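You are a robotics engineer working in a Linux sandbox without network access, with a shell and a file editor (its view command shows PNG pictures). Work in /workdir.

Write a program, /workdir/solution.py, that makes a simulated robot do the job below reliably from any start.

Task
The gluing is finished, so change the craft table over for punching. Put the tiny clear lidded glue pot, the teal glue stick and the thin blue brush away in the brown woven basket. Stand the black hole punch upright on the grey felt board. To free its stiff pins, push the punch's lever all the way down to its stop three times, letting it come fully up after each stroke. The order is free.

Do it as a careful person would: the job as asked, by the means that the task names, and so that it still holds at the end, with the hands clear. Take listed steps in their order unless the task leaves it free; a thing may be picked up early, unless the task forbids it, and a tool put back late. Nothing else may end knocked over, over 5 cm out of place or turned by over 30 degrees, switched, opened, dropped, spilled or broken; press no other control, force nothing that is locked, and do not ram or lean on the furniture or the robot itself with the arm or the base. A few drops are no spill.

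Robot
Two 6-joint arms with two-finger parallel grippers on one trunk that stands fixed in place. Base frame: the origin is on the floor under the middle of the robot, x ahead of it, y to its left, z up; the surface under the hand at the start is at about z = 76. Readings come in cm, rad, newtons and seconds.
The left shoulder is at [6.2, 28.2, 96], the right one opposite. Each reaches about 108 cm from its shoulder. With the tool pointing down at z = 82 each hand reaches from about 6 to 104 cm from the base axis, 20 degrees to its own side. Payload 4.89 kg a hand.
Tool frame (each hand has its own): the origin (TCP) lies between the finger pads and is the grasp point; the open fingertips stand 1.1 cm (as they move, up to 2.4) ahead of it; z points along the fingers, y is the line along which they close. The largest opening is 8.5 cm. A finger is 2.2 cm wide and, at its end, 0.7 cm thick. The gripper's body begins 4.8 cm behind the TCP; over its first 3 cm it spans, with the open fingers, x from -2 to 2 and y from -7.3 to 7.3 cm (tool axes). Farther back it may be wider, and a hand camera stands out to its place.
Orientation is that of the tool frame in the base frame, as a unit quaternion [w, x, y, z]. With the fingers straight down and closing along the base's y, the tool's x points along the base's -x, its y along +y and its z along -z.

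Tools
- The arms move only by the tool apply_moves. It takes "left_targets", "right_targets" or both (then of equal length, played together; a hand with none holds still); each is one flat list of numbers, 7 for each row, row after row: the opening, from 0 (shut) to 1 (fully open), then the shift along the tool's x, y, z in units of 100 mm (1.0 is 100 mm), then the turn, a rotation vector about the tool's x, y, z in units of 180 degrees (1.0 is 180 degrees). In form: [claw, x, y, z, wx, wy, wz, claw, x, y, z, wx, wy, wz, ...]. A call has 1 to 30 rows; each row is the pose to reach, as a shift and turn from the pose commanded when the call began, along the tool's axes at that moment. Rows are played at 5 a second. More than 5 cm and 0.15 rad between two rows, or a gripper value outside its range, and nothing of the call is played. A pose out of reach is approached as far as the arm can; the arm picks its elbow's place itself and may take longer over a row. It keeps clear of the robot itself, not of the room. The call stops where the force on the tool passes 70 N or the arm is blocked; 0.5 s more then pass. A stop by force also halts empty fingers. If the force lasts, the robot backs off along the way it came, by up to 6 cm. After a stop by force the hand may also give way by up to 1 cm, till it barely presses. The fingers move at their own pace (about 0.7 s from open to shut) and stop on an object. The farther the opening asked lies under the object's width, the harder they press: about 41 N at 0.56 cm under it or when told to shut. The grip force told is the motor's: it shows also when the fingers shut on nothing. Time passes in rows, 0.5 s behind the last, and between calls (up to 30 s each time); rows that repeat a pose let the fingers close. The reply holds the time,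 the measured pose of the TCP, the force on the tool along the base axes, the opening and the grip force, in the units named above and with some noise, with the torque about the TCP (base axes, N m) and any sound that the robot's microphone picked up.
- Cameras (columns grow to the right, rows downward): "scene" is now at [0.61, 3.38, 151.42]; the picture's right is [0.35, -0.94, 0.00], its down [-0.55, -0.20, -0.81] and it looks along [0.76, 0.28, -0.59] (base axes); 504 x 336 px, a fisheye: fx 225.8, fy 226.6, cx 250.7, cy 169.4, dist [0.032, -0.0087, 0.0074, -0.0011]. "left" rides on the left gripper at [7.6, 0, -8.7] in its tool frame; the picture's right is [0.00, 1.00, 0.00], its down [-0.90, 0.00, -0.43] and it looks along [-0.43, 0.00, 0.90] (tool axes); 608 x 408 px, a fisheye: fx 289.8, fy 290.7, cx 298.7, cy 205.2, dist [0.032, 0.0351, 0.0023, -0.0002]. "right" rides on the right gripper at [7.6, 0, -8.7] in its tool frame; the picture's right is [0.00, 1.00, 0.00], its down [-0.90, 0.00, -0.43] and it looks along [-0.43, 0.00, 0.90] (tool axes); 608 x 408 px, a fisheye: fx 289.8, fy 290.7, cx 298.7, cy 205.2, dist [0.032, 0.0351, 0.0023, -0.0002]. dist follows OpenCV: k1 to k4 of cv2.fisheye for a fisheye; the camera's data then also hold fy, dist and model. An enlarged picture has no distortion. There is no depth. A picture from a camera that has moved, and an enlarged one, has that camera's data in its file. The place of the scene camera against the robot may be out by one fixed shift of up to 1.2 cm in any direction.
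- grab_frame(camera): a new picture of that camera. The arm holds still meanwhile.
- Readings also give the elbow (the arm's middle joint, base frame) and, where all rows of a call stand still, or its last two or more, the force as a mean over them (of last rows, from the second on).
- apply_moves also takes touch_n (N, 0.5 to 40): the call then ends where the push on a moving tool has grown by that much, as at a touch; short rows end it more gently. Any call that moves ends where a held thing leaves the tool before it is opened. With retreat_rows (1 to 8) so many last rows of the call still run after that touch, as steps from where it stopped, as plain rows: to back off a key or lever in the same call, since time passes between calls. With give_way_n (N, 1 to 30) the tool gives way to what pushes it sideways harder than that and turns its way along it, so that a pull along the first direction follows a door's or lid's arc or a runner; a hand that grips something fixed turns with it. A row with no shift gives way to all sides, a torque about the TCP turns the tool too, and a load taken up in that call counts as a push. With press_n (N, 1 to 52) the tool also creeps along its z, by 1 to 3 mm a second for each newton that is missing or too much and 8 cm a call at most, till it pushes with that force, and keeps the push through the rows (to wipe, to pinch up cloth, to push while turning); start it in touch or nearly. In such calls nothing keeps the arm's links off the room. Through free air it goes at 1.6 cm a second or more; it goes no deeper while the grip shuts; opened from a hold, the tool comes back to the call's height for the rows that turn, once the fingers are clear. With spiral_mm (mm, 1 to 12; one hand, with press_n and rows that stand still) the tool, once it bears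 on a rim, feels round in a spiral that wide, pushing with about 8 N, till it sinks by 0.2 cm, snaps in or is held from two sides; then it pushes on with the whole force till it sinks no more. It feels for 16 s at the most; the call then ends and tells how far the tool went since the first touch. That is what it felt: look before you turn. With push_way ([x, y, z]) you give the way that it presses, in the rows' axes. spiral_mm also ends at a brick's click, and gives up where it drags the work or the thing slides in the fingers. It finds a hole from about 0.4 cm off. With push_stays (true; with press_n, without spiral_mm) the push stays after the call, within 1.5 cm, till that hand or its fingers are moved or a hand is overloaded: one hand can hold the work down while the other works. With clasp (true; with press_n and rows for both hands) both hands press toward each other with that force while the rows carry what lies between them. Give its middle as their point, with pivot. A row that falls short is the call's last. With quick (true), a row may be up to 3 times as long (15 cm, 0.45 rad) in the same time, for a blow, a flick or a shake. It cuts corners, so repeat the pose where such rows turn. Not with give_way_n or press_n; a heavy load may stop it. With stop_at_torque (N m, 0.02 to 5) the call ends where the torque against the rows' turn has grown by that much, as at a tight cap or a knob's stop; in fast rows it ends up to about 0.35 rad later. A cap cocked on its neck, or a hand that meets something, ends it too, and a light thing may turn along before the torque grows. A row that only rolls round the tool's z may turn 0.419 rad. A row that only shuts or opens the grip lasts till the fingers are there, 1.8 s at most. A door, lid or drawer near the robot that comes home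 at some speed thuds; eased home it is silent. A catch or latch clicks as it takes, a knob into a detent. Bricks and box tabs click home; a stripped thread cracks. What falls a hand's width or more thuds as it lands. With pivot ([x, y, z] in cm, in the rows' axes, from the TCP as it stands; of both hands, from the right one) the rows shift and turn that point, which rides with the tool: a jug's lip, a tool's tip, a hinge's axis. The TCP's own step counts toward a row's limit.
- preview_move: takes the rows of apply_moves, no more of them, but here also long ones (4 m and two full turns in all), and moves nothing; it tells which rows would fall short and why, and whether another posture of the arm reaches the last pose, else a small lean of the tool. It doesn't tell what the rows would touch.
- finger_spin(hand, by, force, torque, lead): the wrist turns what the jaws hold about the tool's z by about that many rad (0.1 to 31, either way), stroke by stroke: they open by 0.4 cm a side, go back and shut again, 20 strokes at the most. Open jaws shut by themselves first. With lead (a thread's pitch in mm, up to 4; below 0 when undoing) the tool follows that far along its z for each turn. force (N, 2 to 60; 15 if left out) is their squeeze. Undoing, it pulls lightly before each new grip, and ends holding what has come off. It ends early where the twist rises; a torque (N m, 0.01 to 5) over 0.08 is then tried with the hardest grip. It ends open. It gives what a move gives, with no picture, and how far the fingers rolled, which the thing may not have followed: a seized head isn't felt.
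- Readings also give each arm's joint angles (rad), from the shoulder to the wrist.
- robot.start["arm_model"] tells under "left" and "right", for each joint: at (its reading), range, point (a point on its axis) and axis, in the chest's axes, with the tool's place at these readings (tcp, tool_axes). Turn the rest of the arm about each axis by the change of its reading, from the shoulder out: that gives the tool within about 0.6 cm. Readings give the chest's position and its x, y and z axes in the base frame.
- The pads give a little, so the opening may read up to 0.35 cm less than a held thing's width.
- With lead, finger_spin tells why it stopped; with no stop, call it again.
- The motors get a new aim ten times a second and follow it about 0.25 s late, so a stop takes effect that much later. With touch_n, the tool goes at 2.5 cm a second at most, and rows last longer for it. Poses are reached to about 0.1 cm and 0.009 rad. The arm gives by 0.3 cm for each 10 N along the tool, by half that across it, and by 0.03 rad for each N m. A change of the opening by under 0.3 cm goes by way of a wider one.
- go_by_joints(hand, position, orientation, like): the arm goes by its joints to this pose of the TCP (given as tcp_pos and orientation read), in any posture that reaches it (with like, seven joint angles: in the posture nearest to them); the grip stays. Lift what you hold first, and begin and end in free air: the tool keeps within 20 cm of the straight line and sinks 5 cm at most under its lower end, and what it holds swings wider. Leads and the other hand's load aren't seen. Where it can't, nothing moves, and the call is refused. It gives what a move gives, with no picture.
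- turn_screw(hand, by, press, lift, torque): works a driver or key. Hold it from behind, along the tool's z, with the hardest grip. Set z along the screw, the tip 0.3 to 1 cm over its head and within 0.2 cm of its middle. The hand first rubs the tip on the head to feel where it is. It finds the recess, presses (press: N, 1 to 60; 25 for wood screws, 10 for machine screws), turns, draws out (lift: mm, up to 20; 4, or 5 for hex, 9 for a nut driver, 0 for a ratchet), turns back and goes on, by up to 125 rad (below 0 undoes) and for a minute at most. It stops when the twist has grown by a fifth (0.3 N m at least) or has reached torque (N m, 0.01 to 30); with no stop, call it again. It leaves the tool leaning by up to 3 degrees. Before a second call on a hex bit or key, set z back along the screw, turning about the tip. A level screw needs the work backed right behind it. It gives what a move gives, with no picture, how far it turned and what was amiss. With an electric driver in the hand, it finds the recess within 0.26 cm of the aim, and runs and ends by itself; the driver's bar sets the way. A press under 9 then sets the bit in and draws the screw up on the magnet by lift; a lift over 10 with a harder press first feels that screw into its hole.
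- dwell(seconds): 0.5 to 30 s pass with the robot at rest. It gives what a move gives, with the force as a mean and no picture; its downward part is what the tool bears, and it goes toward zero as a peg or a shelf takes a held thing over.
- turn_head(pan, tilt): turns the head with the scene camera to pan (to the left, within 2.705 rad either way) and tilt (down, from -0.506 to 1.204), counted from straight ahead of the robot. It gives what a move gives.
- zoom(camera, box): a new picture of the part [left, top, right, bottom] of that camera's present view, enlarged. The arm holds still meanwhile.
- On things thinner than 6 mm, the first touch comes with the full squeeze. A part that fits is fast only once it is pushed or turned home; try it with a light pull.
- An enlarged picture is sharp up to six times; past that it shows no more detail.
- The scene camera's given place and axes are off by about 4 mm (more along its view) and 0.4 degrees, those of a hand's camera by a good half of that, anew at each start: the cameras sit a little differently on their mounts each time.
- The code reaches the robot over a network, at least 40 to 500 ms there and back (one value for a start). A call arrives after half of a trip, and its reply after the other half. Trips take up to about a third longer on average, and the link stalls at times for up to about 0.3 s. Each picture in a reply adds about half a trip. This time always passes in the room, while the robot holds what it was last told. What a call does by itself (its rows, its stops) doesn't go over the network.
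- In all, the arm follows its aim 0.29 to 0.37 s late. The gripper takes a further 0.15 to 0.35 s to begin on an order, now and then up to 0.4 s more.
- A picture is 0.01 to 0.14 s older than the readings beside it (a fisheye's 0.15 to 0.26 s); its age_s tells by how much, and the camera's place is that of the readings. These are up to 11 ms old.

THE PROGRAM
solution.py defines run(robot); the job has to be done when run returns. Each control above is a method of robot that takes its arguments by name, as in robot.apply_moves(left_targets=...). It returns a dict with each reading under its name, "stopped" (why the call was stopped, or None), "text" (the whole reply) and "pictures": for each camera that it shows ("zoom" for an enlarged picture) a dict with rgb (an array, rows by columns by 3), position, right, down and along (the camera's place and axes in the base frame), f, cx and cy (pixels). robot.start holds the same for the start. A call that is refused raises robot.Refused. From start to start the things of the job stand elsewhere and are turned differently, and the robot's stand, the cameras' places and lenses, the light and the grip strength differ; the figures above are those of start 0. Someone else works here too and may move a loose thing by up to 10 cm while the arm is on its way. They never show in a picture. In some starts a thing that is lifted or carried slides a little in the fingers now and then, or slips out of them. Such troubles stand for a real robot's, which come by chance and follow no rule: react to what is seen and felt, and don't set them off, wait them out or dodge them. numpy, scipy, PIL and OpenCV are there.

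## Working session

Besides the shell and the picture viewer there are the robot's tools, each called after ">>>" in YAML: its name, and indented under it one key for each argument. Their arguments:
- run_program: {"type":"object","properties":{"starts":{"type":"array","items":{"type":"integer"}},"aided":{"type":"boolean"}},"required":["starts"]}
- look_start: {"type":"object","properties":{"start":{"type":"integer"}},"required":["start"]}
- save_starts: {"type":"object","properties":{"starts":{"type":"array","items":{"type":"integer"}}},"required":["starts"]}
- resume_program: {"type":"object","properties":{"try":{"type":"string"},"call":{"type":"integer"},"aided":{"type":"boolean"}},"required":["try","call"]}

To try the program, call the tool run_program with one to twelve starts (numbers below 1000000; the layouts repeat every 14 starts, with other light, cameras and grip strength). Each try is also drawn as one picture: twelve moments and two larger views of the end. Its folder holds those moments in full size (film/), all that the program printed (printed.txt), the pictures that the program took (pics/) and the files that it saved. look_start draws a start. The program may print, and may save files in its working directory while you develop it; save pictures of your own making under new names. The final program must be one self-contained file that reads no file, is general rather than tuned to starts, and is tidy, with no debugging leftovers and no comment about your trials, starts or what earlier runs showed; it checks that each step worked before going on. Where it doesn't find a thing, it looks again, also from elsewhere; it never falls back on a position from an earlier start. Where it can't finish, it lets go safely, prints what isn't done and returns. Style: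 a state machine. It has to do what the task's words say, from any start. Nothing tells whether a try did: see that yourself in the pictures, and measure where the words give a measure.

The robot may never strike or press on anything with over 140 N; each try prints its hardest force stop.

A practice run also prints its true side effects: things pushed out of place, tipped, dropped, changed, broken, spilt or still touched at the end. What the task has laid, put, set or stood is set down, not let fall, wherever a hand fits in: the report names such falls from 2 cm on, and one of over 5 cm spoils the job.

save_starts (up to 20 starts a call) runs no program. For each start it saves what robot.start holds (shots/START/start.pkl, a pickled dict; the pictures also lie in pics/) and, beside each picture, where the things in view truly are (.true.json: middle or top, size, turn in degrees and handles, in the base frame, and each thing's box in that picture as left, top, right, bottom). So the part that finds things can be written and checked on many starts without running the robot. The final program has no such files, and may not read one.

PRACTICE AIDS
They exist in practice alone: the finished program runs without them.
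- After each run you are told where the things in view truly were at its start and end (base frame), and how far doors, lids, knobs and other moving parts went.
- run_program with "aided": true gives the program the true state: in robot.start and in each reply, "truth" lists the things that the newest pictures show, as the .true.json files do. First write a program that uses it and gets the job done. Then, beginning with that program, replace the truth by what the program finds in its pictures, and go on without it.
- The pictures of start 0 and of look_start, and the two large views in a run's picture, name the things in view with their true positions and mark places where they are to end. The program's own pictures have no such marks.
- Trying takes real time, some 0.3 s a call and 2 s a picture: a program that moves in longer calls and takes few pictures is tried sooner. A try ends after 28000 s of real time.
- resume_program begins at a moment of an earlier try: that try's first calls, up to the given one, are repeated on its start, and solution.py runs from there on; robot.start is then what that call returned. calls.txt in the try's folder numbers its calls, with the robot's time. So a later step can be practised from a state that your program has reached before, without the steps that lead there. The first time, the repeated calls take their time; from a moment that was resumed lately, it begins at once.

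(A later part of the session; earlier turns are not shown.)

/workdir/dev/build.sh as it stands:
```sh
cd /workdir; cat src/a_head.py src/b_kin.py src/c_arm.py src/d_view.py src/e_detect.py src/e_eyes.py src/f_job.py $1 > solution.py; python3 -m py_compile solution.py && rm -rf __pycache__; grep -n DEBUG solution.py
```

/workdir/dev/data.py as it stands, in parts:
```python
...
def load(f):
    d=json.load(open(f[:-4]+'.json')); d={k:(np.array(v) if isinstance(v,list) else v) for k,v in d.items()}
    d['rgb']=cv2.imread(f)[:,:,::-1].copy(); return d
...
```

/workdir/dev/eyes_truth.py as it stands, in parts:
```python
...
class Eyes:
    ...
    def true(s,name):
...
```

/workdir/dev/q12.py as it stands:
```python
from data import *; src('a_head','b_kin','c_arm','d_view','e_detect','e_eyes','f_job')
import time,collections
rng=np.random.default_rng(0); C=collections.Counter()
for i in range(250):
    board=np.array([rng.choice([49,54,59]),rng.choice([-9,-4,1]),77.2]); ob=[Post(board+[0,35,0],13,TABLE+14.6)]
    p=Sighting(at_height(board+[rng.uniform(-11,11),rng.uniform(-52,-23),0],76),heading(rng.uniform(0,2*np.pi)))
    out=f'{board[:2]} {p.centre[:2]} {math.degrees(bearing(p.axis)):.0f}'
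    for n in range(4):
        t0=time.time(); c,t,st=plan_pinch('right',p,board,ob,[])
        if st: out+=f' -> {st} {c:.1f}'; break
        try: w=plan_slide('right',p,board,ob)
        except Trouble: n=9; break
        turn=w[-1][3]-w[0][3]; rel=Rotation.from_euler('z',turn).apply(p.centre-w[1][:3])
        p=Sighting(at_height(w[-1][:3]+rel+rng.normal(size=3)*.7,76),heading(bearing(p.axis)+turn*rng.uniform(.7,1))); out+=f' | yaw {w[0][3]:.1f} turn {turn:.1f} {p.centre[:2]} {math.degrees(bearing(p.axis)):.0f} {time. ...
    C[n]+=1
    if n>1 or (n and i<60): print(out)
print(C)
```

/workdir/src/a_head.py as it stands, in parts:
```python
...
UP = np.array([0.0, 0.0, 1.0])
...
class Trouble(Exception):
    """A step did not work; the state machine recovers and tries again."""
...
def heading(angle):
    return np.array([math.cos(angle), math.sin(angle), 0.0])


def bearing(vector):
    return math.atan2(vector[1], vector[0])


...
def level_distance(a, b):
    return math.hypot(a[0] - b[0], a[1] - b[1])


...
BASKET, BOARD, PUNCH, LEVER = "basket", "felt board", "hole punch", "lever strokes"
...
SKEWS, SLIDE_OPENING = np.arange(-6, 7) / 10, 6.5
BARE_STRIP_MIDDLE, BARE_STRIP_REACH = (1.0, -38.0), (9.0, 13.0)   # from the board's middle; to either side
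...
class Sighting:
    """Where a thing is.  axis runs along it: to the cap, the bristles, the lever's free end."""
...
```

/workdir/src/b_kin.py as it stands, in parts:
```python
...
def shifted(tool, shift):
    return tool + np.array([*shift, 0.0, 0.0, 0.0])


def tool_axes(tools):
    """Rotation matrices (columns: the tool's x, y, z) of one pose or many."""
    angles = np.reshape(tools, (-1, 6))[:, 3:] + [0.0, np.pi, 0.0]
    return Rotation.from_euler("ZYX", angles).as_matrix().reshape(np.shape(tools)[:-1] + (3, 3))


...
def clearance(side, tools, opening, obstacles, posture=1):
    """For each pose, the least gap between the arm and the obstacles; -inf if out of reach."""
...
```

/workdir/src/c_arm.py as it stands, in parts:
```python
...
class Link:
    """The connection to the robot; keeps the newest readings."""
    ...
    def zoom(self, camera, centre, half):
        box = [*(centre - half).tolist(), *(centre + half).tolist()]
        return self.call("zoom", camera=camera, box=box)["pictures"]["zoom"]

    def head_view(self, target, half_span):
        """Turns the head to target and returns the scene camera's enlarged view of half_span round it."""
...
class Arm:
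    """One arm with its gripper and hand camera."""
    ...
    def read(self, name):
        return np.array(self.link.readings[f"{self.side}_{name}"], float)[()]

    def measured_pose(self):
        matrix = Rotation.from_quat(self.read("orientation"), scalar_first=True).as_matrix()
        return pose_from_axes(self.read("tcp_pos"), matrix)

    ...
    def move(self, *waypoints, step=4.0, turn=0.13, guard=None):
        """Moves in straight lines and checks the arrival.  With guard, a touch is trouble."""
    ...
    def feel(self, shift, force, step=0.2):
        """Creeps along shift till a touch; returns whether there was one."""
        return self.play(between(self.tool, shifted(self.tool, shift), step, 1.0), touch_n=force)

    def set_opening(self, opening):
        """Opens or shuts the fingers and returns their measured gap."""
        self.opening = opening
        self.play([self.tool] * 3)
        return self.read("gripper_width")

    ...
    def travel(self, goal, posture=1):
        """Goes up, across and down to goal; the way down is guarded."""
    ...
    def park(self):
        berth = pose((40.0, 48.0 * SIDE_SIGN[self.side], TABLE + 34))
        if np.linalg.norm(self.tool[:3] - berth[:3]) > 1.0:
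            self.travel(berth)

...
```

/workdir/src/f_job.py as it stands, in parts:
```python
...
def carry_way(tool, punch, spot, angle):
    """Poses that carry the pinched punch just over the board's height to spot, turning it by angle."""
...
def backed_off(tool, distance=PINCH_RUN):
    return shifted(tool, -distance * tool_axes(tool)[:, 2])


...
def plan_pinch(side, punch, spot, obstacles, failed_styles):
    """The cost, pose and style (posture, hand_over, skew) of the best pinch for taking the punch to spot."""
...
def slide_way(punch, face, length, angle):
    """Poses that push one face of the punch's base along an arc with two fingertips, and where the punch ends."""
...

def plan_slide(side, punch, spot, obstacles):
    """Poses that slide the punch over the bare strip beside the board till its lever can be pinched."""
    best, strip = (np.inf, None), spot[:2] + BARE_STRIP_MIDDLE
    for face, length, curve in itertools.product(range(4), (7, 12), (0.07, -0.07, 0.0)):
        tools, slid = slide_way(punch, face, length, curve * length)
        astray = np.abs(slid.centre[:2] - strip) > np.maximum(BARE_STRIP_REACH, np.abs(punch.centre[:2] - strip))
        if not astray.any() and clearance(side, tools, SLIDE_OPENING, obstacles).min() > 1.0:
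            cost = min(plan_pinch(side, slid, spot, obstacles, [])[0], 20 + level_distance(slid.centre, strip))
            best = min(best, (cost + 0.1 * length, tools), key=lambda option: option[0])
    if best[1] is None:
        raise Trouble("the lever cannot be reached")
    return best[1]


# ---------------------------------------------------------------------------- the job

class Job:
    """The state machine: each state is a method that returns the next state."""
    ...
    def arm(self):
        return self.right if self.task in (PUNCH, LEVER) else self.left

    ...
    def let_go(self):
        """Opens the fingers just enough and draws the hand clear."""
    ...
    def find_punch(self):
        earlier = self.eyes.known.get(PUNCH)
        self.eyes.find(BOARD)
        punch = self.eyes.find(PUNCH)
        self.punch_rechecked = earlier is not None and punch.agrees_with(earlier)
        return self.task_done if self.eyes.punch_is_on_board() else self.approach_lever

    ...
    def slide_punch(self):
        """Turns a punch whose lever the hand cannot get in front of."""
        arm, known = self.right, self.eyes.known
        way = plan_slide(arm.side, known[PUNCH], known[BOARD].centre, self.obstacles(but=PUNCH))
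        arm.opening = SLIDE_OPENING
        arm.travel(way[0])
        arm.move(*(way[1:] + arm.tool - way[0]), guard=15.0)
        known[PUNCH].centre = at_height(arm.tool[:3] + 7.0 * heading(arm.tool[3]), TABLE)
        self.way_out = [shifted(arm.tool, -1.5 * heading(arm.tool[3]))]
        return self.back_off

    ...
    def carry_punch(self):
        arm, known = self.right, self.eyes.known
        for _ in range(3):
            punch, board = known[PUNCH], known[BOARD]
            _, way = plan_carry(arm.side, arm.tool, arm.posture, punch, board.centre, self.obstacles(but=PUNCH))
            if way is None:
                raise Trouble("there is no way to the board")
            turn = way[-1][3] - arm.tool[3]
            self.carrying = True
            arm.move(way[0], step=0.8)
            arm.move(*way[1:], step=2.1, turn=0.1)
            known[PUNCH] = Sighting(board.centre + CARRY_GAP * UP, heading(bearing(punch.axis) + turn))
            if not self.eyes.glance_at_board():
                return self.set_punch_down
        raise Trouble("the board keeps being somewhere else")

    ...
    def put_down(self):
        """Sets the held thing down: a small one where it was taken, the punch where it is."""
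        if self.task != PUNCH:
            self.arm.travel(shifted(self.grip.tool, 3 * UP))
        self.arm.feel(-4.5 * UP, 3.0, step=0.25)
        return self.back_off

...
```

```bash
cd /workdir; python3 - <<'E'
def rep(a,b,n=1):
    global s
    assert s.count(a)==n,(a,s.count(a)); s=s.replace(a,b)
p='src/f_job.py'; s=open(p).read()
a=s.index('def plan_slide'); b=s.index('# ---------------------------------------------------------------------------- the job')
s=s[:a]+'''def plan_slide(side, punch, spot, obstacles):
    """The poses and posture that slide the punch over the bare strip beside the board till it can be pinched."""
    best, strip = (np.inf, None, None), spot[:2] + BARE_STRIP_MIDDLE
    allowed = np.maximum(BARE_STRIP_REACH, np.abs(punch.centre[:2] - strip))
    for face, length, curve in itertools.product(range(4), (7, 12), (0.07, -0.07, 0.0)):
        tools, slid = slide_way(punch, face, length, curve * length)
        postures = [each for each in (1, -1) if clearance(side, tools, SLIDE_OPENING, obstacles, each).min() > 1.0]
        if postures and np.all(np.abs(slid.centre[:2] - strip) < allowed):
            cost = min(plan_pinch(side, slid, spot, obstacles, [])[0], 20 + level_distance(slid.centre, strip))
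            best = min(best, (cost + 0.1 * length, tools, postures[0]), key=lambda option: option[0])
    if best[1] is None:
        raise Trouble("the lever cannot be reached")
    return best[1:]


'''+s[b:]
rep("way = plan_slide(","way, posture = plan_slide(")
rep("arm.travel(way[0])","arm.travel(way[0], posture)")
open(p,'w').write(s)
E
cd dev; sed -i 's/try: w=plan_slide/try: w,po=plan_slide/; s/ | yaw / | p{po} yaw /; s/rng.uniform(-11,11),rng.uniform(-52,-23),0\],76),heading(rng.uniform(0,2\*np.pi)))/rng.uniform(-13,-3),rng.uniform(-54,-20),0],76),heading(rng.uniform(1.6,3.8)))/; s/rng.choice(\[49,54,59\])/rng.choice([49,54])/; s/range(250)/range(130)/;s/i<60/i<25/' q12.py; python3 q12.py | tail -32
cat > x2.py <<'E'


# ---- experiment: slides and skews
def truth(link):
    for t in link.readings.get('truth',[]):
        if t['name']=='hole punch': return {k:t[k] for k in t if k in('centre','yaw','tilt')}
def run(robot):
    global SKEWS
    job=Job(robot); job.task=PUNCH; job.open_tasks=[PUNCH]; arm=job.right; K=job.eyes.known
    job.left.park(); job.find_punch()
    def states(s):
        while s!=job.choose_task:
            s=s()
    global plan_slide
    real=plan_slide
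    for curve in (0.07,-0.07):
        best=None
        for face in range(4):
            tools,slid=slide_way(K[PUNCH],face,12,curve*12); d=level_distance(slid.centre,K[BOARD].centre[:2]+BARE_STRIP_MIDDLE)
            po=[e for e in (1,-1) if clearance('right',tools,SLIDE_OPENING,[],e).min()>1]
            if po and (best is None or d<best[0]): best=(d,tools,po[-1 if curve<0 else 0],slid,face)
        plan_slide=lambda *a: best[1:3]
        print('before',K[PUNCH].centre.round(1),round(math.degrees(bearing(K[PUNCH].axis))),'face',best[4],'posture',best[2],'predicted',best[3].centre.round(1),round(math.degrees(bearing(best[3].axis))))
        states(job.slide_punch); job.find_punch()
        print('  after',K[PUNCH].centre.round(1),round(math.degrees(bearing(K[PUNCH].axis))),truth(job.link))
    plan_slide=real
    for sk in (0.6,0.9,0.75):
        SKEWS=np.array([sk,-sk]); job.punch_rechecked=True
        c,t,st=plan_pinch('right',K[PUNCH],K[BOARD].centre,[],[])
        print('skew',sk,st)
        if not st: continue
        try:
            s=job.approach_lever
            while s!=job.choose_task:
                if s==job.set_punch_down:
                    job.link.head_view(K[PUNCH].centre+3*UP,14); print('   carried',truth(job.link),arm.read('force'),arm.read('wrist_torque'),arm.read('gripper_width'),K[PUNCH].centre.round(1),round(math.degrees(bearing(K[PUNCH].axis))))
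                s=s()
        except Trouble as t: print('   trouble',t); job.let_go(); job.find_punch()
        job.open_tasks=[PUNCH]; print('   after',truth(job.link))
E
cd ..; cat dev/harness.py dev/x2.py > /tmp/h.py; sh dev/build.sh /tmp/h.py
```

```text
[49.  1.] [ 41.41 -42.81] 145 | p1 yaw 1.0 turn 0.0 [ 45.34 -36.12] 145 0.5s -> (-1, 1, np.float64(-0.2)) 2.0
[49. -4.] [ 39.84 -24.09] -145 | p1 yaw -1.0 turn 0.5 [ 44.61 -28.64] -122 0.5s -> (1, 1, np.float64(-0.1)) 1.7
[54. -4.] [ 44.22 -37.79] 134 | p-1 yaw 0.8 turn 0.5 [ 48.25 -32.25] 159 0.7s -> (-1, 1, np.float64(0.0)) 0.7
[54.  1.] [ 41.59 -41.57] 111 | p1 yaw -1.2 turn 0.5 [ 45.63 -46.92] 131 0.8s -> (-1, 1, np.float64(-0.2)) 2.0
[54. -4.] [ 42.99 -54.91] 165 | p1 yaw 1.3 turn -0.5 [ 46.38 -48.93] 137 0.6s -> (-1, 1, np.float64(0.0)) 1.0
[49. -4.] [ 37.05 -36.61] -151 | p-1 yaw -1.1 turn 0.5 [ 42.27 -42.31] -123 0.5s -> (1, -1, np.float64(0.0)) 1.2
[49. -4.] [ 43.86 -43.9 ] -176 | p1 yaw -1.5 turn 0.5 [ 44.91 -50.11] -150 1.3s -> (1, 1, np.float64(-0.1)) 2.2
[49.  1.] [ 36.67 -41.29] 146 | p-1 yaw 1.0 turn 0.0 [ 43.94 -30.76] 146 0.6s -> (-1, 1, np.float64(-0.3)) 2.5
[49.  1.] [ 38.26 -48.77] 128 | p-1 yaw 0.7 turn 0.0 [ 47.89 -41.77] 128 0.6s -> (-1, 1, np.float64(-0.3)) 2.7
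[49. -9.] [ 40.13 -35.18] 171 | p1 yaw -1.7 turn 0.8 [ 43.42 -45.57] -147 0.3s -> (1, 1, np.float64(-0.2)) 2.4
[49. -4.] [ 40.29 -43.59] 166 | p1 yaw 1.3 turn -0.5 [ 42.37 -36.94] 139 0.6s | p-1 yaw 0.9 turn 0.5 [ 46.12 -31.08] 165 0.8s -> (-1, 1, np.float64(0.0)) 0.7
[49.  1.] [ 39.28 -47.04] 177 | p-1 yaw 1.5 turn -0.8 [ 43.87 -37.27] 140 0.3s | p1 yaw 0.9 turn 0.5 [ 47.03 -30.85] 167 1.4s -> (-1, -1, np.float64(-0.1)) 1.5
[49.  1.] [ 41.57 -45.44] 162 | p1 yaw 1.3 turn 0.0 [ 45.12 -33.77] 162 0.7s | p1 yaw 1.3 turn 0.0 [ 46.53 -26.29] 162 1.0s -> (-1, 1, np.float64(-0.1)) 1.5
[49. -9.] [ 39.53 -45.33] 145 | p1 yaw 1.0 turn 0.0 [ 44.01 -38.6 ] 145 0.5s | p-1 yaw -0.6 turn 0.0 [ 50.44 -42.07] 145 0.5s -> (-1, 1, np.float64(0.0)) 1.0
[49.  1.] [ 38.62 -52.59] 153 | p1 yaw 1.1 turn 0.0 [ 44.95 -43.26] 153 0.4s | p1 yaw 1.1 turn 0.0 [ 47.24 -36.8 ] 153 0.7s -> (-1, 1, np.float64(0.0)) 1.2
[49. -4.] [ 39.24 -33.61] 153 | p-1 yaw -0.5 turn 0.0 [ 44.26 -36.92] 153 0.4s | p-1 yaw -0.5 turn 0.0 [ 49.97 -40.29] 153 1.0s -> (-1, 1, np.float64(0.0)) 1.0
[49. -9.] [ 38.82 -31.49] 144 | p-1 yaw -0.6 turn 0.0 [ 44.6  -34.52] 144 0.4s | p1 yaw -0.6 turn 0.0 [ 51.24 -38.24] 144 0.6s -> (-1, 1, np.float64(-0.1)) 1.5
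[49.  1.] [ 40.75 -48.58] 138 | p1 yaw 0.8 turn 0.0 [ 45.38 -42.38] 138 0.6s | p1 yaw -0.7 turn 0.0 [ 51.52 -46.7 ] 138 1.2s -> (-1, 1, np.float64(0.0)) 1.5
[54.  1.] [ 42.22 -48.77] 169 | p1 yaw 1.4 turn -0.5 [ 44.68 -42.27] 143 0.8s | p-1 yaw -0.6 turn 0.0 [ 49.84 -46.54] 143 0.7s -> (-1, 1, np.float64(0.0)) 1.0
Counter({0: 76, 1: 45, 2: 9})
```

>>> run_program:
  starts: [5,8,13]
  aided: true

```text
start 5: the program ran to its end; ended at 291 s after 156 calls; force stops 0; side effects: none; picture: runs/014_start5/film.png
truly, at the start (base frame, cm): glue stick middle [67.3, 13.6, 80.8], turned -70.0 degrees; woven basket middle [52.8, 40.6, 83.3], turned 140.0 degrees; glue pot middle [89.1, 34.2, 77.2], turned -178.0 degrees; glue brush middle [83.4, 14.5, 76.6], turned 32.0 degrees; hole punch middle [47.1, -46.0, 77.9], turned -145.0 degrees; felt ironing board top [54.0, 1.0, 77.2], turned -90.0 degrees; hole punch lever middle [46.5, -45.2, 81.8], turned to -0.0 degrees (shut 0.0, open 16.0); basket handle middle [48.3, 34.9, 88.6], turned to 97.0 degrees (shut -97.0, open 97.0)
truly, at the end (base frame, cm): glue stick middle [67.3, 13.6, 80.8], turned -70.0 degrees; woven basket middle [52.8, 40.6, 83.3], turned 140.0 degrees; glue pot middle [89.1, 34.2, 77.2], turned -178.0 degrees; glue brush middle [83.4, 14.5, 76.6], turned 32.0 degrees; hole punch middle [54.4, 0.6, 79.1], turned -137.0 degrees; felt ironing board top [54.0, 1.0, 77.2], turned -90.0 degrees; hole punch lever middle [53.7, 1.4, 83.0], turned to -0.0 degrees (shut 0.0, open 16.0); felt ironing board middle [54.0, 1.0, 76.6], turned -90.0 degrees; basket handle middle [48.3, 34.9, 88.6], turned to 97.0 degrees (shut -97.0, open 97.0); paper towel middle [77.4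, -4.7, 76.7], its own corners [[83.7, 2.4, 77.3], [70.4, 1.5, 76.2], [71.3, -11.8, 76.2], [84.0, -10.8, 79.2]], 98% lying open
truly, parts that move: hole punch lever turns from 0 (shut) to 16 (open) degrees: -0 at the start, -0 to -0 on the way, -0 at the end; basket handle turns from -97 (shut) to 97 (open) degrees: 97 at the start, 97 to 97 on the way, 97 at the end
before [ 46.7 -46.3  76. ] 125 face 3 posture 1 predicted [ 53.  -36.5  76. ] 173
  after [ 52.2 -36.7  76. ] 173 {'centre': [52.7, -36.5, 77.9], 'yaw': -97.0, 'tilt': 0}
before [ 52.2 -36.7  76. ] 173 face 2 posture 1 predicted [ 62.5 -42.4  76. ] 125
  after [ 62.2 -42.4  76. ] 126 {'centre': [62.4, -42.2, 77.9], 'yaw': -145.0, 'tilt': 0}
skew 0.6 (-1, -1, np.float64(0.6))
   [stop] 166.9 stopped in row 16 (right hand): the held thing left the tool; the commanded pose is now the measured one
   trouble stopped in row 16 (right hand): the held thing left the tool; the commanded pose is now the measured one
   after {'centre': [59.5, -24.2, 77.9], 'yaw': -137.0, 'tilt': 0}
skew 0.9 (-1, -1, np.float64(0.9))
   carried {'centre': [54.4, 0.6, 80.9], 'yaw': -137.0, 'tilt': 0} [ 0.2  0.  -4.3] [0.06 0.15 0.  ] 0.94 [54.   0.5 78.8] 133
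   after {'centre': [54.4, 0.6, 79.1], 'yaw': -137.0, 'tilt': 0}
skew 0.75 None

start 8: the program ran to its end; ended at 404 s after 207 calls; force stops 0; side effects: none; picture: runs/014_start8/film.png
truly, at the start (base frame, cm): glue stick middle [70.9, 2.6, 80.8], turned -54.0 degrees; woven basket middle [54.3, 21.0, 83.3], turned 85.0 degrees; glue pot middle [89.1, 24.2, 77.2], turned -178.0 degrees; glue brush middle [83.3, 4.5, 76.6], turned 32.0 degrees; hole punch middle [55.9, -51.7, 77.9], turned -108.0 degrees; felt ironing board top [54.0, -9.0, 77.2], turned -90.0 degrees; hole punch lever middle [54.9, -51.4, 81.8], turned to -0.0 degrees (shut 0.0, open 16.0); basket handle middle [47.1, 21.5, 88.6], turned to 97.0 degrees (shut -97.0, open 97.0); felt ironing board middle [54.0, -9.0, 76.6], turned -90.0 degrees
truly, at the end (base frame, cm): glue stick middle [70.9, 2.6, 80.8], turned -54.0 degrees; woven basket middle [54.3, 21.0, 83.3], turned 85.0 degrees; glue pot middle [89.1, 24.2, 77.2], turned -178.0 degrees; glue brush middle [83.3, 4.5, 76.6], turned 32.0 degrees; hole punch middle [55.3, -9.8, 79.1], turned -107.0 degrees; felt ironing board top [54.0, -9.0, 77.2], turned -90.0 degrees; hole punch lever middle [54.4, -9.4, 83.0], turned to -0.0 degrees (shut 0.0, open 16.0); felt ironing board middle [54.0, -9.0, 76.6], turned -90.0 degrees; basket handle middle [47.1, 21.5, 88.6], turned to 97.0 degrees (shut -97.0, open 97.0); paper towel middle [77.4, -14.7, 76.7], its own corners [[83.7, -7.6, 77.3], [70.4, -8.5, 76.2], [71.3, -21.8, 76.2], [83.9, -20.8, 79.2]], 98% lying open
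truly, parts that move: hole punch lever turns from 0 (shut) to 16 (open) degrees: -0 at the start, -0 to 0.7 on the way, -0 at the end; basket handle turns from -97 (shut) to 97 (open) degrees: 97 at the start, 97 to 97 on the way, 97 at the end
before [ 55.6 -51.8  76. ] 162 face 3 posture 1 predicted [ 54.7 -40.2  76. ] -150
  after [ 54.6 -40.3  76. ] -149 {'centre': [54.9, -40.1, 77.9], 'yaw': -60.0, 'tilt': 0}
before [ 54.6 -40.3  76. ] -149 face 1 posture -1 predicted [ 56.4 -51.8  76. ] 163
  after [ 56.3 -51.9  76. ] 163 {'centre': [56.8, -51.8, 77.9], 'yaw': -107.0, 'tilt': 0}
skew 0.6 (-1, 1, np.float64(-0.6))
   carried {'centre': [54.8, -9.5, 80.8], 'yaw': -107.0, 'tilt': 1} [ 0.8  0.3 -3.3] [0.04 0.16 0.02] 0.97 [54.2 -9.5 78.8] 163
   after {'centre': [54.8, -9.4, 79.1], 'yaw': -107.0, 'tilt': 0}
skew 0.9 (-1, -1, np.float64(0.9))
   carried {'centre': [54.7, -9.5, 80.9], 'yaw': -107.0, 'tilt': 0} [-1.1  0.1 -3.4] [0.   0.16 0.  ] 1.0 [54.2 -9.5 78.8] 162
   after {'centre': [54.7, -9.4, 79.1], 'yaw': -107.0, 'tilt': 0}
skew 0.75 (-1, -1, np.float64(0.75))
   carried {'centre': [55.4, -9.7, 80.6], 'yaw': -107.0, 'tilt': 1} [-0.5  0.2 -2.4] [0.02 0.15 0.03] 0.98 [54.2 -9.5 78.8] 164
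   after {'centre': [55.3, -9.8, 79.1], 'yaw': -107.0, 'tilt': 0}

start 13: the program ran to its end; ended at 130 s after 69 calls; force stops 0; side effects: none; picture: runs/014_start13/film.png
truly, at the start (base frame, cm): glue stick middle [47.4, 21.8, 80.8], turned -48.0 degrees; woven basket middle [60.8, 39.8, 83.3], turned 87.0 degrees; glue pot middle [89.1, 34.2, 77.2], turned -178.0 degrees; glue brush middle [83.3, 14.6, 76.6], turned 32.0 degrees; hole punch middle [56.9, -36.1, 77.9], turned 132.0 degrees; felt ironing board top [54.0, 1.0, 77.2], turned -90.0 degrees; hole punch lever middle [57.7, -35.4, 81.8], turned to -0.0 degrees (shut 0.0, open 16.0); basket handle middle [53.6, 40.0, 88.6], turned to 97.0 degrees (shut -97.0, open 97.0); felt ironing board middle [54.0, 1.0, 76.6], turned -90.0 degrees; paper towel middle [77.4, -4.6, 76.7], its own corners [[83.7, 2.5, 77.3], [70.4, 1.6, 76.2], [71.3, -11.8, 76.2], [84.0, -10.8, 79.2]], 98% lying open
truly, at the end (base frame, cm): glue stick middle [47.4, 21.8, 80.8], turned -48.0 degrees; woven basket middle [60.8, 39.8, 83.3], turned 87.0 degrees; glue pot middle [89.1, 34.2, 77.2], turned -178.0 degrees; glue brush middle [83.3, 14.6, 76.6], turned 32.0 degrees; hole punch middle [56.5, -35.4, 77.9], turned 132.0 degrees; felt ironing board top [54.0, 1.0, 77.2], turned -90.0 degrees; hole punch lever middle [57.3, -34.7, 81.8], turned to -0.0 degrees (shut 0.0, open 16.0); basket handle middle [53.6, 40.0, 88.6], turned to 97.0 degrees (shut -97.0, open 97.0); felt ironing board middle [54.0, 1.0, 76.6], turned -90.0 degrees; paper towel middle [77.4, -4.6, 76.7], its own corners [[83.7, 2.5, 77.3], [70.4, 1.6, 76.2], [71.3, -11.8, 76.2], [84.0, -10.8, 79.2]], 98% lying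 open; paper plate middle [86.2, -34.3, 76.7], turned 180.0 degrees
truly, parts that move: hole punch lever turns from 0 (shut) to 16 (open) degrees: -0 at the start, -0 to -0 on the way, -0 at the end; basket handle turns from -97 (shut) to 97 (open) degrees: 97 at the start, 97 to 97 on the way, 97 at the end
before [ 56.9 -36.   76. ] 42 face 2 posture 1 predicted [ 51.8 -46.4  76. ] 90
  after [ 52.2 -46.2  76. ] 90 {'centre': [51.9, -46.4, 77.9], 'yaw': 180.0, 'tilt': 0}
before [ 52.2 -46.2  76. ] 90 face 0 posture -1 predicted [ 56.5 -35.4  76. ] 42
  after [ 56.6 -35.3  76. ] 41 {'centre': [56.5, -35.4, 77.9], 'yaw': 132.0, 'tilt': 0}
skew 0.6 None
skew 0.9 None
skew 0.75 None
```

```bash
cd /workdir; grep -v '^   ' runs/014_start5/trace.txt | cut -c1-140; sed -n 84,96p runs/014_start5/calls.txt; grep -h "left the tool" runs/0*/printed.txt | cut -c1-120; grep -l "left the tool" runs/0*/printed.txt;  grep -v '^   ' runs/012_start107/trace.txt | grep -A3 carry_punch | cut -c1-140;  grep -v '^   ' runs/012_start113/trace.txt | grep -B3 -A6 "recover glue" | cut -c1-140
```

```text
3.2 2 0 find_punch hole punch [ 52.26 -20.31 121.13   0.     0.    -0.  ] 8.52
27.7 20 6 slide_punch hole punch [ 38.96 -38.53  98.04  -0.8   -0.36   0.  ] 8.52
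49.5 26 6 let_go hole punch [ 52.14 -43.63  78.24   1.45  -0.2    0.  ] 6.52
60.1 30 6 find_punch hole punch [ 51.96 -45.12  95.97   1.45  -0.2    0.  ] 6.52
81.9 43 10 slide_punch hole punch [ 43.67 -28.96  98.04  -0.8   -0.36   0.  ] 8.53
102.5 49 10 let_go hole punch [ 58.6  -36.87  78.24  -0.96  -0.2    0.  ] 6.51
112.9 53 10 find_punch hole punch [ 57.74 -35.65  95.97  -0.96  -0.2    0.  ] 6.51
134.5 66 14 approach_lever hole punch [ 54.34 -34.63  98.04  -0.8   -0.36   0.  ] 8.53
153.1 75 14 pinch_lever hole punch [ 52.99 -37.52  84.25  -1.93   0.14  -1.37] 3.54
160.4 78 14 carry_punch hole punch [ 59.47 -39.77  82.85  -1.93   0.14  -1.37] 0.95
166.9 82 14 let_go hole punch [ 53.7  -14.61  85.89  -1.61   0.14  -1.37] 0.0
179.4 89 14 find_punch hole punch [ 46.84 -14.52  98.41  -1.61   0.14  -1.37] 3.6
213.0 111 20 approach_lever hole punch [ 51.21 -16.53  98.04  -0.8   -0.36   0.  ] 8.54
231.7 120 20 pinch_lever hole punch [ 49.29 -23.17  83.84  -1.5    0.19  -1.42] 3.65
238.1 123 20 carry_punch hole punch [ 56.18 -22.51  82.79  -1.5    0.19  -1.42] 0.94
248.6 131 22 set_punch_down hole punch [50.95  2.38 85.59 -1.5   0.19 -1.42] 0.94
252.2 133 22 let_go hole punch [50.95  2.38 83.89 -1.5   0.19 -1.42] 0.94
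264.6 140 22 check_punch hole punch [44.06  1.72 98.7  -1.5   0.19 -1.42] 3.6
84 170.3 s preview_move
85 173.0 s apply_moves
86 173.3 s preview_move
87 175.5 s apply_moves
88 175.8 s preview_move
89 179.4 s apply_moves
90 179.8 s preview_move
91 181.3 s apply_moves
92 186.6 s go_by_joints
93 186.9 s preview_move
94 188.4 s apply_moves
95 190.8 s apply_moves
96 191.1 s zoom
STOP stopped in row 3 (left hand): the held thing left the tool; the commanded pose is now the measured one
ERR [-11.96780762  11.80967706   0.        ] ['clock: 128.1', "left joints allow a turn about the tool's z of: [3.142, -
   [stop] 227.4 stopped in row 14 (right hand): the held thing left the tool; the commanded pose is now the measured one
hole punch: stopped in row 14 (right hand): the held thing left the tool; the commanded pose is now the measured one
   [stop] 82.7 stopped in row 7 (left hand): the held thing left the tool; the commanded pose is now the measured one
glue stick: stopped in row 7 (left hand): the held thing left the tool; the commanded pose is now the measured one
   [stop] 166.9 stopped in row 16 (right hand): the held thing left the tool; the commanded pose is now the measured one
   trouble stopped in row 16 (right hand): the held thing left the tool; the commanded pose is now the measured one
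runs/005_start0/printed.txt
runs/012_start107/printed.txt
runs/012_start113/printed.txt
runs/014_start5/printed.txt
221.9 156 22 carry_punch hole punch [ 45.14 -50.99  82.88   2.59  -0.09  -1.35] 0.94
227.4 160 22 recover hole punch [ 50.16 -28.13  85.85   1.89  -0.09  -1.34] 0.0
227.4 160 22 let_go hole punch [ 50.16 -28.13  85.85   1.89  -0.09  -1.34] 0.0
234.1 165 22 find_punch hole punch [ 5.667e+01 -2.610e+01  9.823e+01  1.890e+00 -9.000e-02 -1.340e+00] 3.62
--
275.6 190 28 carry_punch hole punch [ 47.61 -35.8   82.9   -0.61   0.     1.33] 0.96
283.4 196 29 set_punch_down hole punch [ 53.16 -10.59  85.7   -1.92   0.     1.33] 0.96
287.1 198 29 let_go hole punch [ 53.16 -10.59  84.08  -1.92   0.     1.33] 0.96
293.8 203 29 check_punch hole punch [ 59.55 -12.91  98.13  -1.92   0.     1.33] 3.61
70.8 58 9 reach_down glue stick [64.58  2.01 91.5   0.    0.    0.  ] 8.52
76.8 63 9 grasp_thing glue stick [64.82  2.   85.5   0.    0.    0.  ] 4.52
80.5 66 9 carry_thing glue stick [64.82  2.   89.5   0.    0.    0.  ] 2.48
82.7 68 9 recover glue stick [ 64.67   2.1  101.49  -0.    -0.    -0.  ] 0.0
82.7 68 9 let_go glue stick [ 64.67   2.1  101.49  -0.    -0.    -0.  ] 0.0
86.7 72 9 find_thing glue stick [ 64.67   2.1  102.99  -0.    -0.    -0.  ] 0.99
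100.5 84 13 approach_thing glue stick [ 68.8    2.11 106.28   0.     0.34   0.  ] 8.47
105.5 89 14 reach_down glue stick [64.84  2.1  91.5   0.    0.    0.  ] 8.47
111.5 94 14 grasp_thing glue stick [65.12  2.04 85.5   0.    0.    0.  ] 4.5
115.2 97 14 carry_thing glue stick [65.12  2.04 89.5   0.    0.    0.  ] 2.42
```

```bash
cd /workdir; sed -n 76,83p runs/014_start5/calls.txt; cat > dev/x3.py <<'E'


def run(robot):
    link=Link(robot); arm=Arm.__new__(Arm); arm.link,arm.side=link,'right'; arm.tool=arm.measured_pose(); arm.opening=0; arm.load=np.zeros((0,4))
    punch=Sighting(np.array([62.2,-42.4,76]),heading(math.radians(126)))
    way=carry_way(arm.tool,punch,np.array([54,0.5,77.2]),math.radians(30))
    def show(i):
        r=robot.zoom(camera='right',box=[200,120,400,320])
        t=[t for t in r.get('truth',[]) if t['name']=='hole punch']
        rel=(np.array(t[0]['centre'])-arm.read('tcp_pos'))@tool_axes(arm.tool) if t else None
        print(i,link.readings['clock'],arm.read('gripper_width'),arm.read('finger_force'),arm.read('force'),arm.read('wrist_torque'),rel.round(1) if t else None,t and (t[0]['yaw']-round(math.degrees(arm.tool[3])),t[0]['tilt']))
    show(-1); arm.move(way[0],step=.8); show(0)
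    for i in range(3,len(way),3):
        try: arm.move(*way[i-2:i+1],step=2.1,turn=.1)
        except Trouble as t: print(t); show(i); break
        show(i)
E
sh dev/build.sh dev/x3.py
```

```text
76 153.4 s preview_move
77 157.4 s apply_moves
78 160.4 s apply_moves
79 160.8 s preview_move
80 162.7 s apply_moves
81 163.0 s preview_move
82 166.9 s apply_moves
83 169.9 s apply_moves
```

>>> resume_program:
  try: "014_start5"
  call: 78
  aided: true

```text
start 5: the program ran to its end; ended at 182 s after 25 calls; force stops 0; side effects: punch lever is still touched; picture: runs/015_start5/film.png
truly, at the start (base frame, cm): glue stick middle [67.3, 13.6, 80.8], turned -70.0 degrees; woven basket middle [52.8, 40.6, 83.3], turned 140.0 degrees; glue pot middle [89.1, 34.2, 77.2], turned -178.0 degrees; glue brush middle [83.4, 14.5, 76.6], turned 32.0 degrees; hole punch middle [47.1, -46.0, 77.9], turned -145.0 degrees; felt ironing board top [54.0, 1.0, 77.2], turned -90.0 degrees; hole punch lever middle [46.5, -45.2, 81.8], turned to -0.0 degrees (shut 0.0, open 16.0); basket handle middle [48.3, 34.9, 88.6], turned to 97.0 degrees (shut -97.0, open 97.0)
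truly, at the end (base frame, cm): glue stick middle [67.3, 13.6, 80.8], turned -70.0 degrees; woven basket middle [52.8, 40.6, 83.3], turned 140.0 degrees; glue pot middle [89.1, 34.2, 77.2], turned -178.0 degrees; glue brush middle [83.4, 14.5, 76.6], turned 32.0 degrees; hole punch middle [55.7, -3.7, 79.8], turned -135.0 degrees; felt ironing board top [54.0, 1.0, 77.2], turned -90.0 degrees; hole punch lever middle [55.4, -3.0, 83.8], turned to -0.0 degrees (shut 0.0, open 16.0); felt ironing board middle [54.0, 1.0, 76.6], turned -90.0 degrees; basket handle middle [48.3, 34.9, 88.6], turned to 97.0 degrees (shut -97.0, open 97.0); paper towel middle [77.4, -4.7, 76.7], its own corners [[83.7, 2.4, 77.3], [70.4, 1.5, 76.2], [71.3, -11.8, 76.2], [84.0, -10.8, 79.2]], 98% lying open; phlox sprig middle [86.6, 11.6, 76.4], turned 180.0 degrees; kraft card box middle [93.3, -6.7, 77.3], turned 171.0 degrees; mounting card middle [92.9, -6.7, 76.4], turned 172.0 degrees; ruled pad middle [91.0, 17.2, 76.2], turned 180.0 degrees
truly, parts that move: hole punch lever turns from 0 (shut) to 16 (open) degrees: -0 at the start, -0 to -0 on the way, -0 at the end; basket handle turns from -97 (shut) to 97 (open) degrees: 97 at the start, 97 to 97 on the way, 97 at the end
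-1 160.4 0.96 23.5 [-0.3 -1.1  0.3] [0.08 0.14 0.  ] [-1.9 -3.7  4.6] (-34.0, 0)
0 163.2 0.96 22.8 [-0.1  0.3 -4. ] [0.12 0.13 0.  ] [-1.9 -3.7  4.5] (-34.0, 1)
3 165.8 0.96 22.8 [ 0.8  0.5 -3.7] [0.08 0.15 0.  ] [-1.8 -3.7  4.6] (-34.0, 1)
6 168.3 0.96 22.9 [-1.   0.  -3.8] [0.14 0.12 0.01] [-1.8 -3.7  4.6] (-33.0, 1)
9 170.9 1.07 23.2 [-1.4 -0.2  0.4] [ 0.06  0.04 -0.01] [-2.9 -5.1  5.7] (-33.0, 17)
12 173.5 1.02 22.2 [-0.8 -0.5  0.2] [ 0.1   0.14 -0.04] [-3.2 -5.   5.7] (-36.0, 15)
15 176.1 0.99 22.7 [-0.2 -0.8 -0.2] [ 0.09  0.01 -0.04] [-4.4 -4.4  5.6] (-50.0, 7)
18 178.6 0.95 22.5 [ 0.3 -1.1  0.1] [ 0.03  0.04 -0.09] [-4.6 -4.3  5.5] (-53.0, 6)
21 181.2 0.95 22.3 [ 0.4 -0.3  0.5] [ 0.05  0.15 -0.03] [-4.7 -4.2  5.5] (-53.0, 6)
```

```bash
cd /workdir; python3 - <<'E'
s=open('dev/x3.py').read()
a=s.index('    for i in range(3')
s=s[:a]+'''    try: arm.move(*way[1:],step=2.1,turn=.1,guard=2.5)
    except Trouble as t: print(t)
    print(arm.tool, link.readings['stopped']); show(1)
    print(arm.feel(-4.5*UP,3.0,step=.25),arm.tool); show(2)
    arm.set_opening(3.6); arm.load=None; arm.move(backed_off(arm.tool),step=1.0); show(3)
'''
open('dev/x3.py','w').write(s)
E
sh dev/build.sh dev/x3.py
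```

```text
(no output)
```

>>> resume_program:
  try: "014_start5"
  call: 78
  aided: true

```text
start 5: the program ran to its end; ended at 194 s after 16 calls; force stops 0; side effects: none; picture: runs/016_start5/film.png
truly, at the start (base frame, cm): glue stick middle [67.3, 13.6, 80.8], turned -70.0 degrees; woven basket middle [52.8, 40.6, 83.3], turned 140.0 degrees; glue pot middle [89.1, 34.2, 77.2], turned -178.0 degrees; glue brush middle [83.4, 14.5, 76.6], turned 32.0 degrees; hole punch middle [47.1, -46.0, 77.9], turned -145.0 degrees; felt ironing board top [54.0, 1.0, 77.2], turned -90.0 degrees; hole punch lever middle [46.5, -45.2, 81.8], turned to -0.0 degrees (shut 0.0, open 16.0); basket handle middle [48.3, 34.9, 88.6], turned to 97.0 degrees (shut -97.0, open 97.0)
truly, at the end (base frame, cm): glue stick middle [67.3, 13.6, 80.8], turned -70.0 degrees; woven basket middle [52.8, 40.6, 83.3], turned 140.0 degrees; glue pot middle [89.1, 34.2, 77.2], turned -178.0 degrees; glue brush middle [83.4, 14.5, 76.6], turned 32.0 degrees; hole punch middle [54.1, 0.8, 79.1], turned -115.0 degrees; felt ironing board top [54.0, 1.0, 77.2], turned -90.0 degrees; hole punch lever middle [53.2, 1.2, 83.0], turned to -0.0 degrees (shut 0.0, open 16.0); felt ironing board middle [54.0, 1.0, 76.6], turned -90.0 degrees; basket handle middle [48.3, 34.9, 88.6], turned to 97.0 degrees (shut -97.0, open 97.0); paper towel middle [77.4, -4.7, 76.7], its own corners [[83.7, 2.4, 77.3], [70.4, 1.5, 76.2], [71.3, -11.8, 76.2], [84.0, -10.8, 79.2]], 98% lying open
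truly, parts that move: hole punch lever turns from 0 (shut) to 16 (open) degrees: -0 at the start, -0 to -0 on the way, -0 at the end; basket handle turns from -97 (shut) to 97 (open) degrees: 97 at the start, 97 to 97 on the way, 97 at the end
-1 160.4 0.96 23.5 [-0.3 -1.1  0.3] [0.08 0.14 0.  ] [-1.9 -3.7  4.6] (-34.0, 0)
0 163.2 0.96 22.8 [-0.1  0.3 -4. ] [0.12 0.13 0.  ] [-1.9 -3.7  4.5] (-34.0, 1)
[50.29976989  1.38898656 85.66       -1.4107102   0.13699278 -1.36499922] None
1 183.3 0.96 22.2 [-0.1 -0.6 -3.1] [ 0.03  0.16 -0.02] [-1.8 -3.7  4.6] (-34.0, 1)
True [50.29976989  1.38898656 83.94846154 -1.4107102   0.13699278 -1.36499922]
2 186.8 0.96 22.6 [ 0.1  0.4 -4.2] [ 0.02  0.12 -0.02] [-1.9 -3.7  4.6] (-34.0, 1)
3 193.0 3.59 0.0 [0.1 0.  0.6] [-0.01 -0.04  0.01] [-1.8 -3.7 11.6] (-34.0, 0)
```

```bash
cd /workdir; python3 - <<'E'
s=open('dev/x3.py').read()
a=s.index('    try: arm.move(*way[1:]')
s=s[:a]+'''    arm.move(shifted(arm.tool,-2.3*UP),step=.8); show(1)
    goal=shifted(arm.tool,[0,14,-0.9])
    try: arm.move(goal,step=2.1,guard=2.5)
    except Trouble as t: print(t)
    print(arm.tool,goal,link.readings['stopped']); show(2)
    arm.set_opening(3.6); arm.load=None; arm.move(backed_off(arm.tool),step=1.0); show(3)
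'''
open('dev/x3.py','w').write(s)
E
sh dev/build.sh dev/x3.py
```

```text
(no output)
```

>>> resume_program:
  try: "014_start5"
  call: 78
  aided: true

```text
start 5: the program ran to its end; ended at 180 s after 14 calls; force stops 0; side effects: none; picture: runs/017_start5/film.png
truly, at the start (base frame, cm): glue stick middle [67.3, 13.6, 80.8], turned -70.0 degrees; woven basket middle [52.8, 40.6, 83.3], turned 140.0 degrees; glue pot middle [89.1, 34.2, 77.2], turned -178.0 degrees; glue brush middle [83.4, 14.5, 76.6], turned 32.0 degrees; hole punch middle [47.1, -46.0, 77.9], turned -145.0 degrees; felt ironing board top [54.0, 1.0, 77.2], turned -90.0 degrees; hole punch lever middle [46.5, -45.2, 81.8], turned to -0.0 degrees (shut 0.0, open 16.0); basket handle middle [48.3, 34.9, 88.6], turned to 97.0 degrees (shut -97.0, open 97.0)
truly, at the end (base frame, cm): glue stick middle [67.3, 13.6, 80.8], turned -70.0 degrees; woven basket middle [52.8, 40.6, 83.3], turned 140.0 degrees; glue pot middle [89.1, 34.2, 77.2], turned -178.0 degrees; hole punch middle [62.4, -29.9, 77.9], turned -145.0 degrees; felt ironing board top [54.0, 1.0, 77.2], turned -90.0 degrees; hole punch lever middle [61.8, -29.1, 81.8], turned to -0.0 degrees (shut 0.0, open 16.0); basket handle middle [48.3, 34.9, 88.6], turned to 97.0 degrees (shut -97.0, open 97.0); felt ironing board middle [54.0, 1.0, 76.6], turned -90.0 degrees; paper towel middle [77.4, -4.7, 76.7], its own corners [[83.7, 2.4, 77.3], [70.4, 1.5, 76.2], [71.3, -11.8, 76.2], [84.0, -10.8, 79.2]], 98% lying open; paper plate middle [86.1, -34.4, 76.7], turned 180.0 degrees; ruled pad middle [86.0, -51.5, 76.3], turned -179.0 degrees; hydrangea card middle [90.3, -46.2, 76.7], turned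 -177.0 degrees; kraft card box middle [93.3, -6.7, 77.3], turned 171.0 degrees; mounting card middle [92.9, -6.7, 76.4], turned 172.0 degrees
truly, parts that move: hole punch lever turns from 0 (shut) to 16 (open) degrees: -0 at the start, -0 to -0 on the way, -0 at the end; basket handle turns from -97 (shut) to 97 (open) degrees: 97 at the start, 97 to 97 on the way, 97 at the end
-1 160.4 0.96 23.5 [-0.3 -1.1  0.3] [0.08 0.14 0.  ] [-1.9 -3.7  4.6] (-34.0, 0)
0 163.2 0.96 22.8 [-0.1  0.3 -4. ] [0.12 0.13 0.  ] [-1.9 -3.7  4.5] (-34.0, 1)
1 165.8 0.96 22.7 [ 0.  -0.1 -3.4] [0.13 0.14 0.01] [-1.8 -3.8  4.6] (-34.0, 1)
the right hand touched something on its way
[ 59.44       -27.44336634  82.56693069  -1.93430898   0.13699278
  -1.36499922] [ 59.44       -25.78        82.46        -1.93430898   0.13699278
  -1.36499922] stopped in row 7 (right hand): the force on the tool changed by as much as was asked; the commanded pose now lies on the row's line, as far along as the tool got
2 172.7 0.96 22.2 [-0.3 -0.5 -3.1] [ 0.1   0.13 -0.02] [-1.9 -3.7  4.5] (-34.0, 1)
3 179.2 3.59 0.0 [0.  0.6 0. ] [ 0.01  0.02 -0.01] [-1.7 -3.6 11.4] (-34.0, 0)
```

```bash
cd /workdir; sed -i 's/arm.move(\*way\[1:\], step=2.1, turn=0.1)/arm.move(*way[1:], step=2.1, turn=0.1, guard=2.5)/; s/self.arm.feel(-4.5 \* UP, 3.0, step=0.25)/self.arm.feel(-4.5 * UP, 6.0, step=0.25)/' src/f_job.py; grep -n "guard=2.5\|-4.5" src/f_job.py; cd dev; cat > moved.py <<'E'
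from data import *
import re,sys,ast
TR={}
for k in range(14):
    tr={}
    for f in glob.glob(f'/workdir/shots/{k}/**/*.true.json',recursive=True):
        d=json.load(open(f)); d=d if isinstance(d,list) else d.get('things',[])
        for t in d:
            if 'centre' in t: tr[t['name']]=np.array(t['centre'][:2])
    tr['felt board']=tr['glue pot']-[35.1,33.2]; tr['basket']=tr['woven basket']; tr['brush']=tr['glue brush']; tr['fit']=tr['hole punch']; TR[k]=tr
SURE={'glue pot':1.2,'glue stick':.65,'brush':.7,'basket':.165,'felt board':1.9,'fit':.17}
for r in sorted(sum([glob.glob(f'/workdir/runs/{g}*') for g in sys.argv[1:]],[])):
    n=int(r.split('start')[1]); out={}; tag=''
    for l in open(r+'/trace.txt'):
        m=re.match(r'\s+\d+ (\D+) (\[.*\])',l)
        if not m: tag=l.split()[3]; continue
        L=ast.literal_eval(m[2])
        if m[1] in SURE and L and L[0][2]>SURE[m[1]] and (m[1] in('basket','felt board') or tag in('find_thing','approach_thing','find_punch','approach_lever')):
            out.setdefault(m[1][-5:],[]).append(float(np.round(np.linalg.norm(np.array(L[0][0][:2])-TR[n%14][m[1]]),1)))
    print(n,{k:v for k,v in out.items() if max(v)>1.3})
E
python3 moved.py 011 012
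```

```text
394:            arm.move(*way[1:], step=2.1, turn=0.1, guard=2.5)
498:        self.arm.feel(-4.5 * UP, 6.0, step=0.25)
100 {}
101 {}
102 {}
103 {}
104 {'board': [0.2, 0.2, 1.6, 0.2]}
105 {}
106 {}
107 {'fit': [0.3, 0.2, 16.0, 15.9]}
108 {}
109 {}
110 {}
111 {'board': [0.5, 0.5, 1.8, 0.5]}
112 {}
113 {}
114 {}
117 {}
```

```bash
cd /workdir; sh dev/build.sh dev/harness.py
```

```text
(no output)
```

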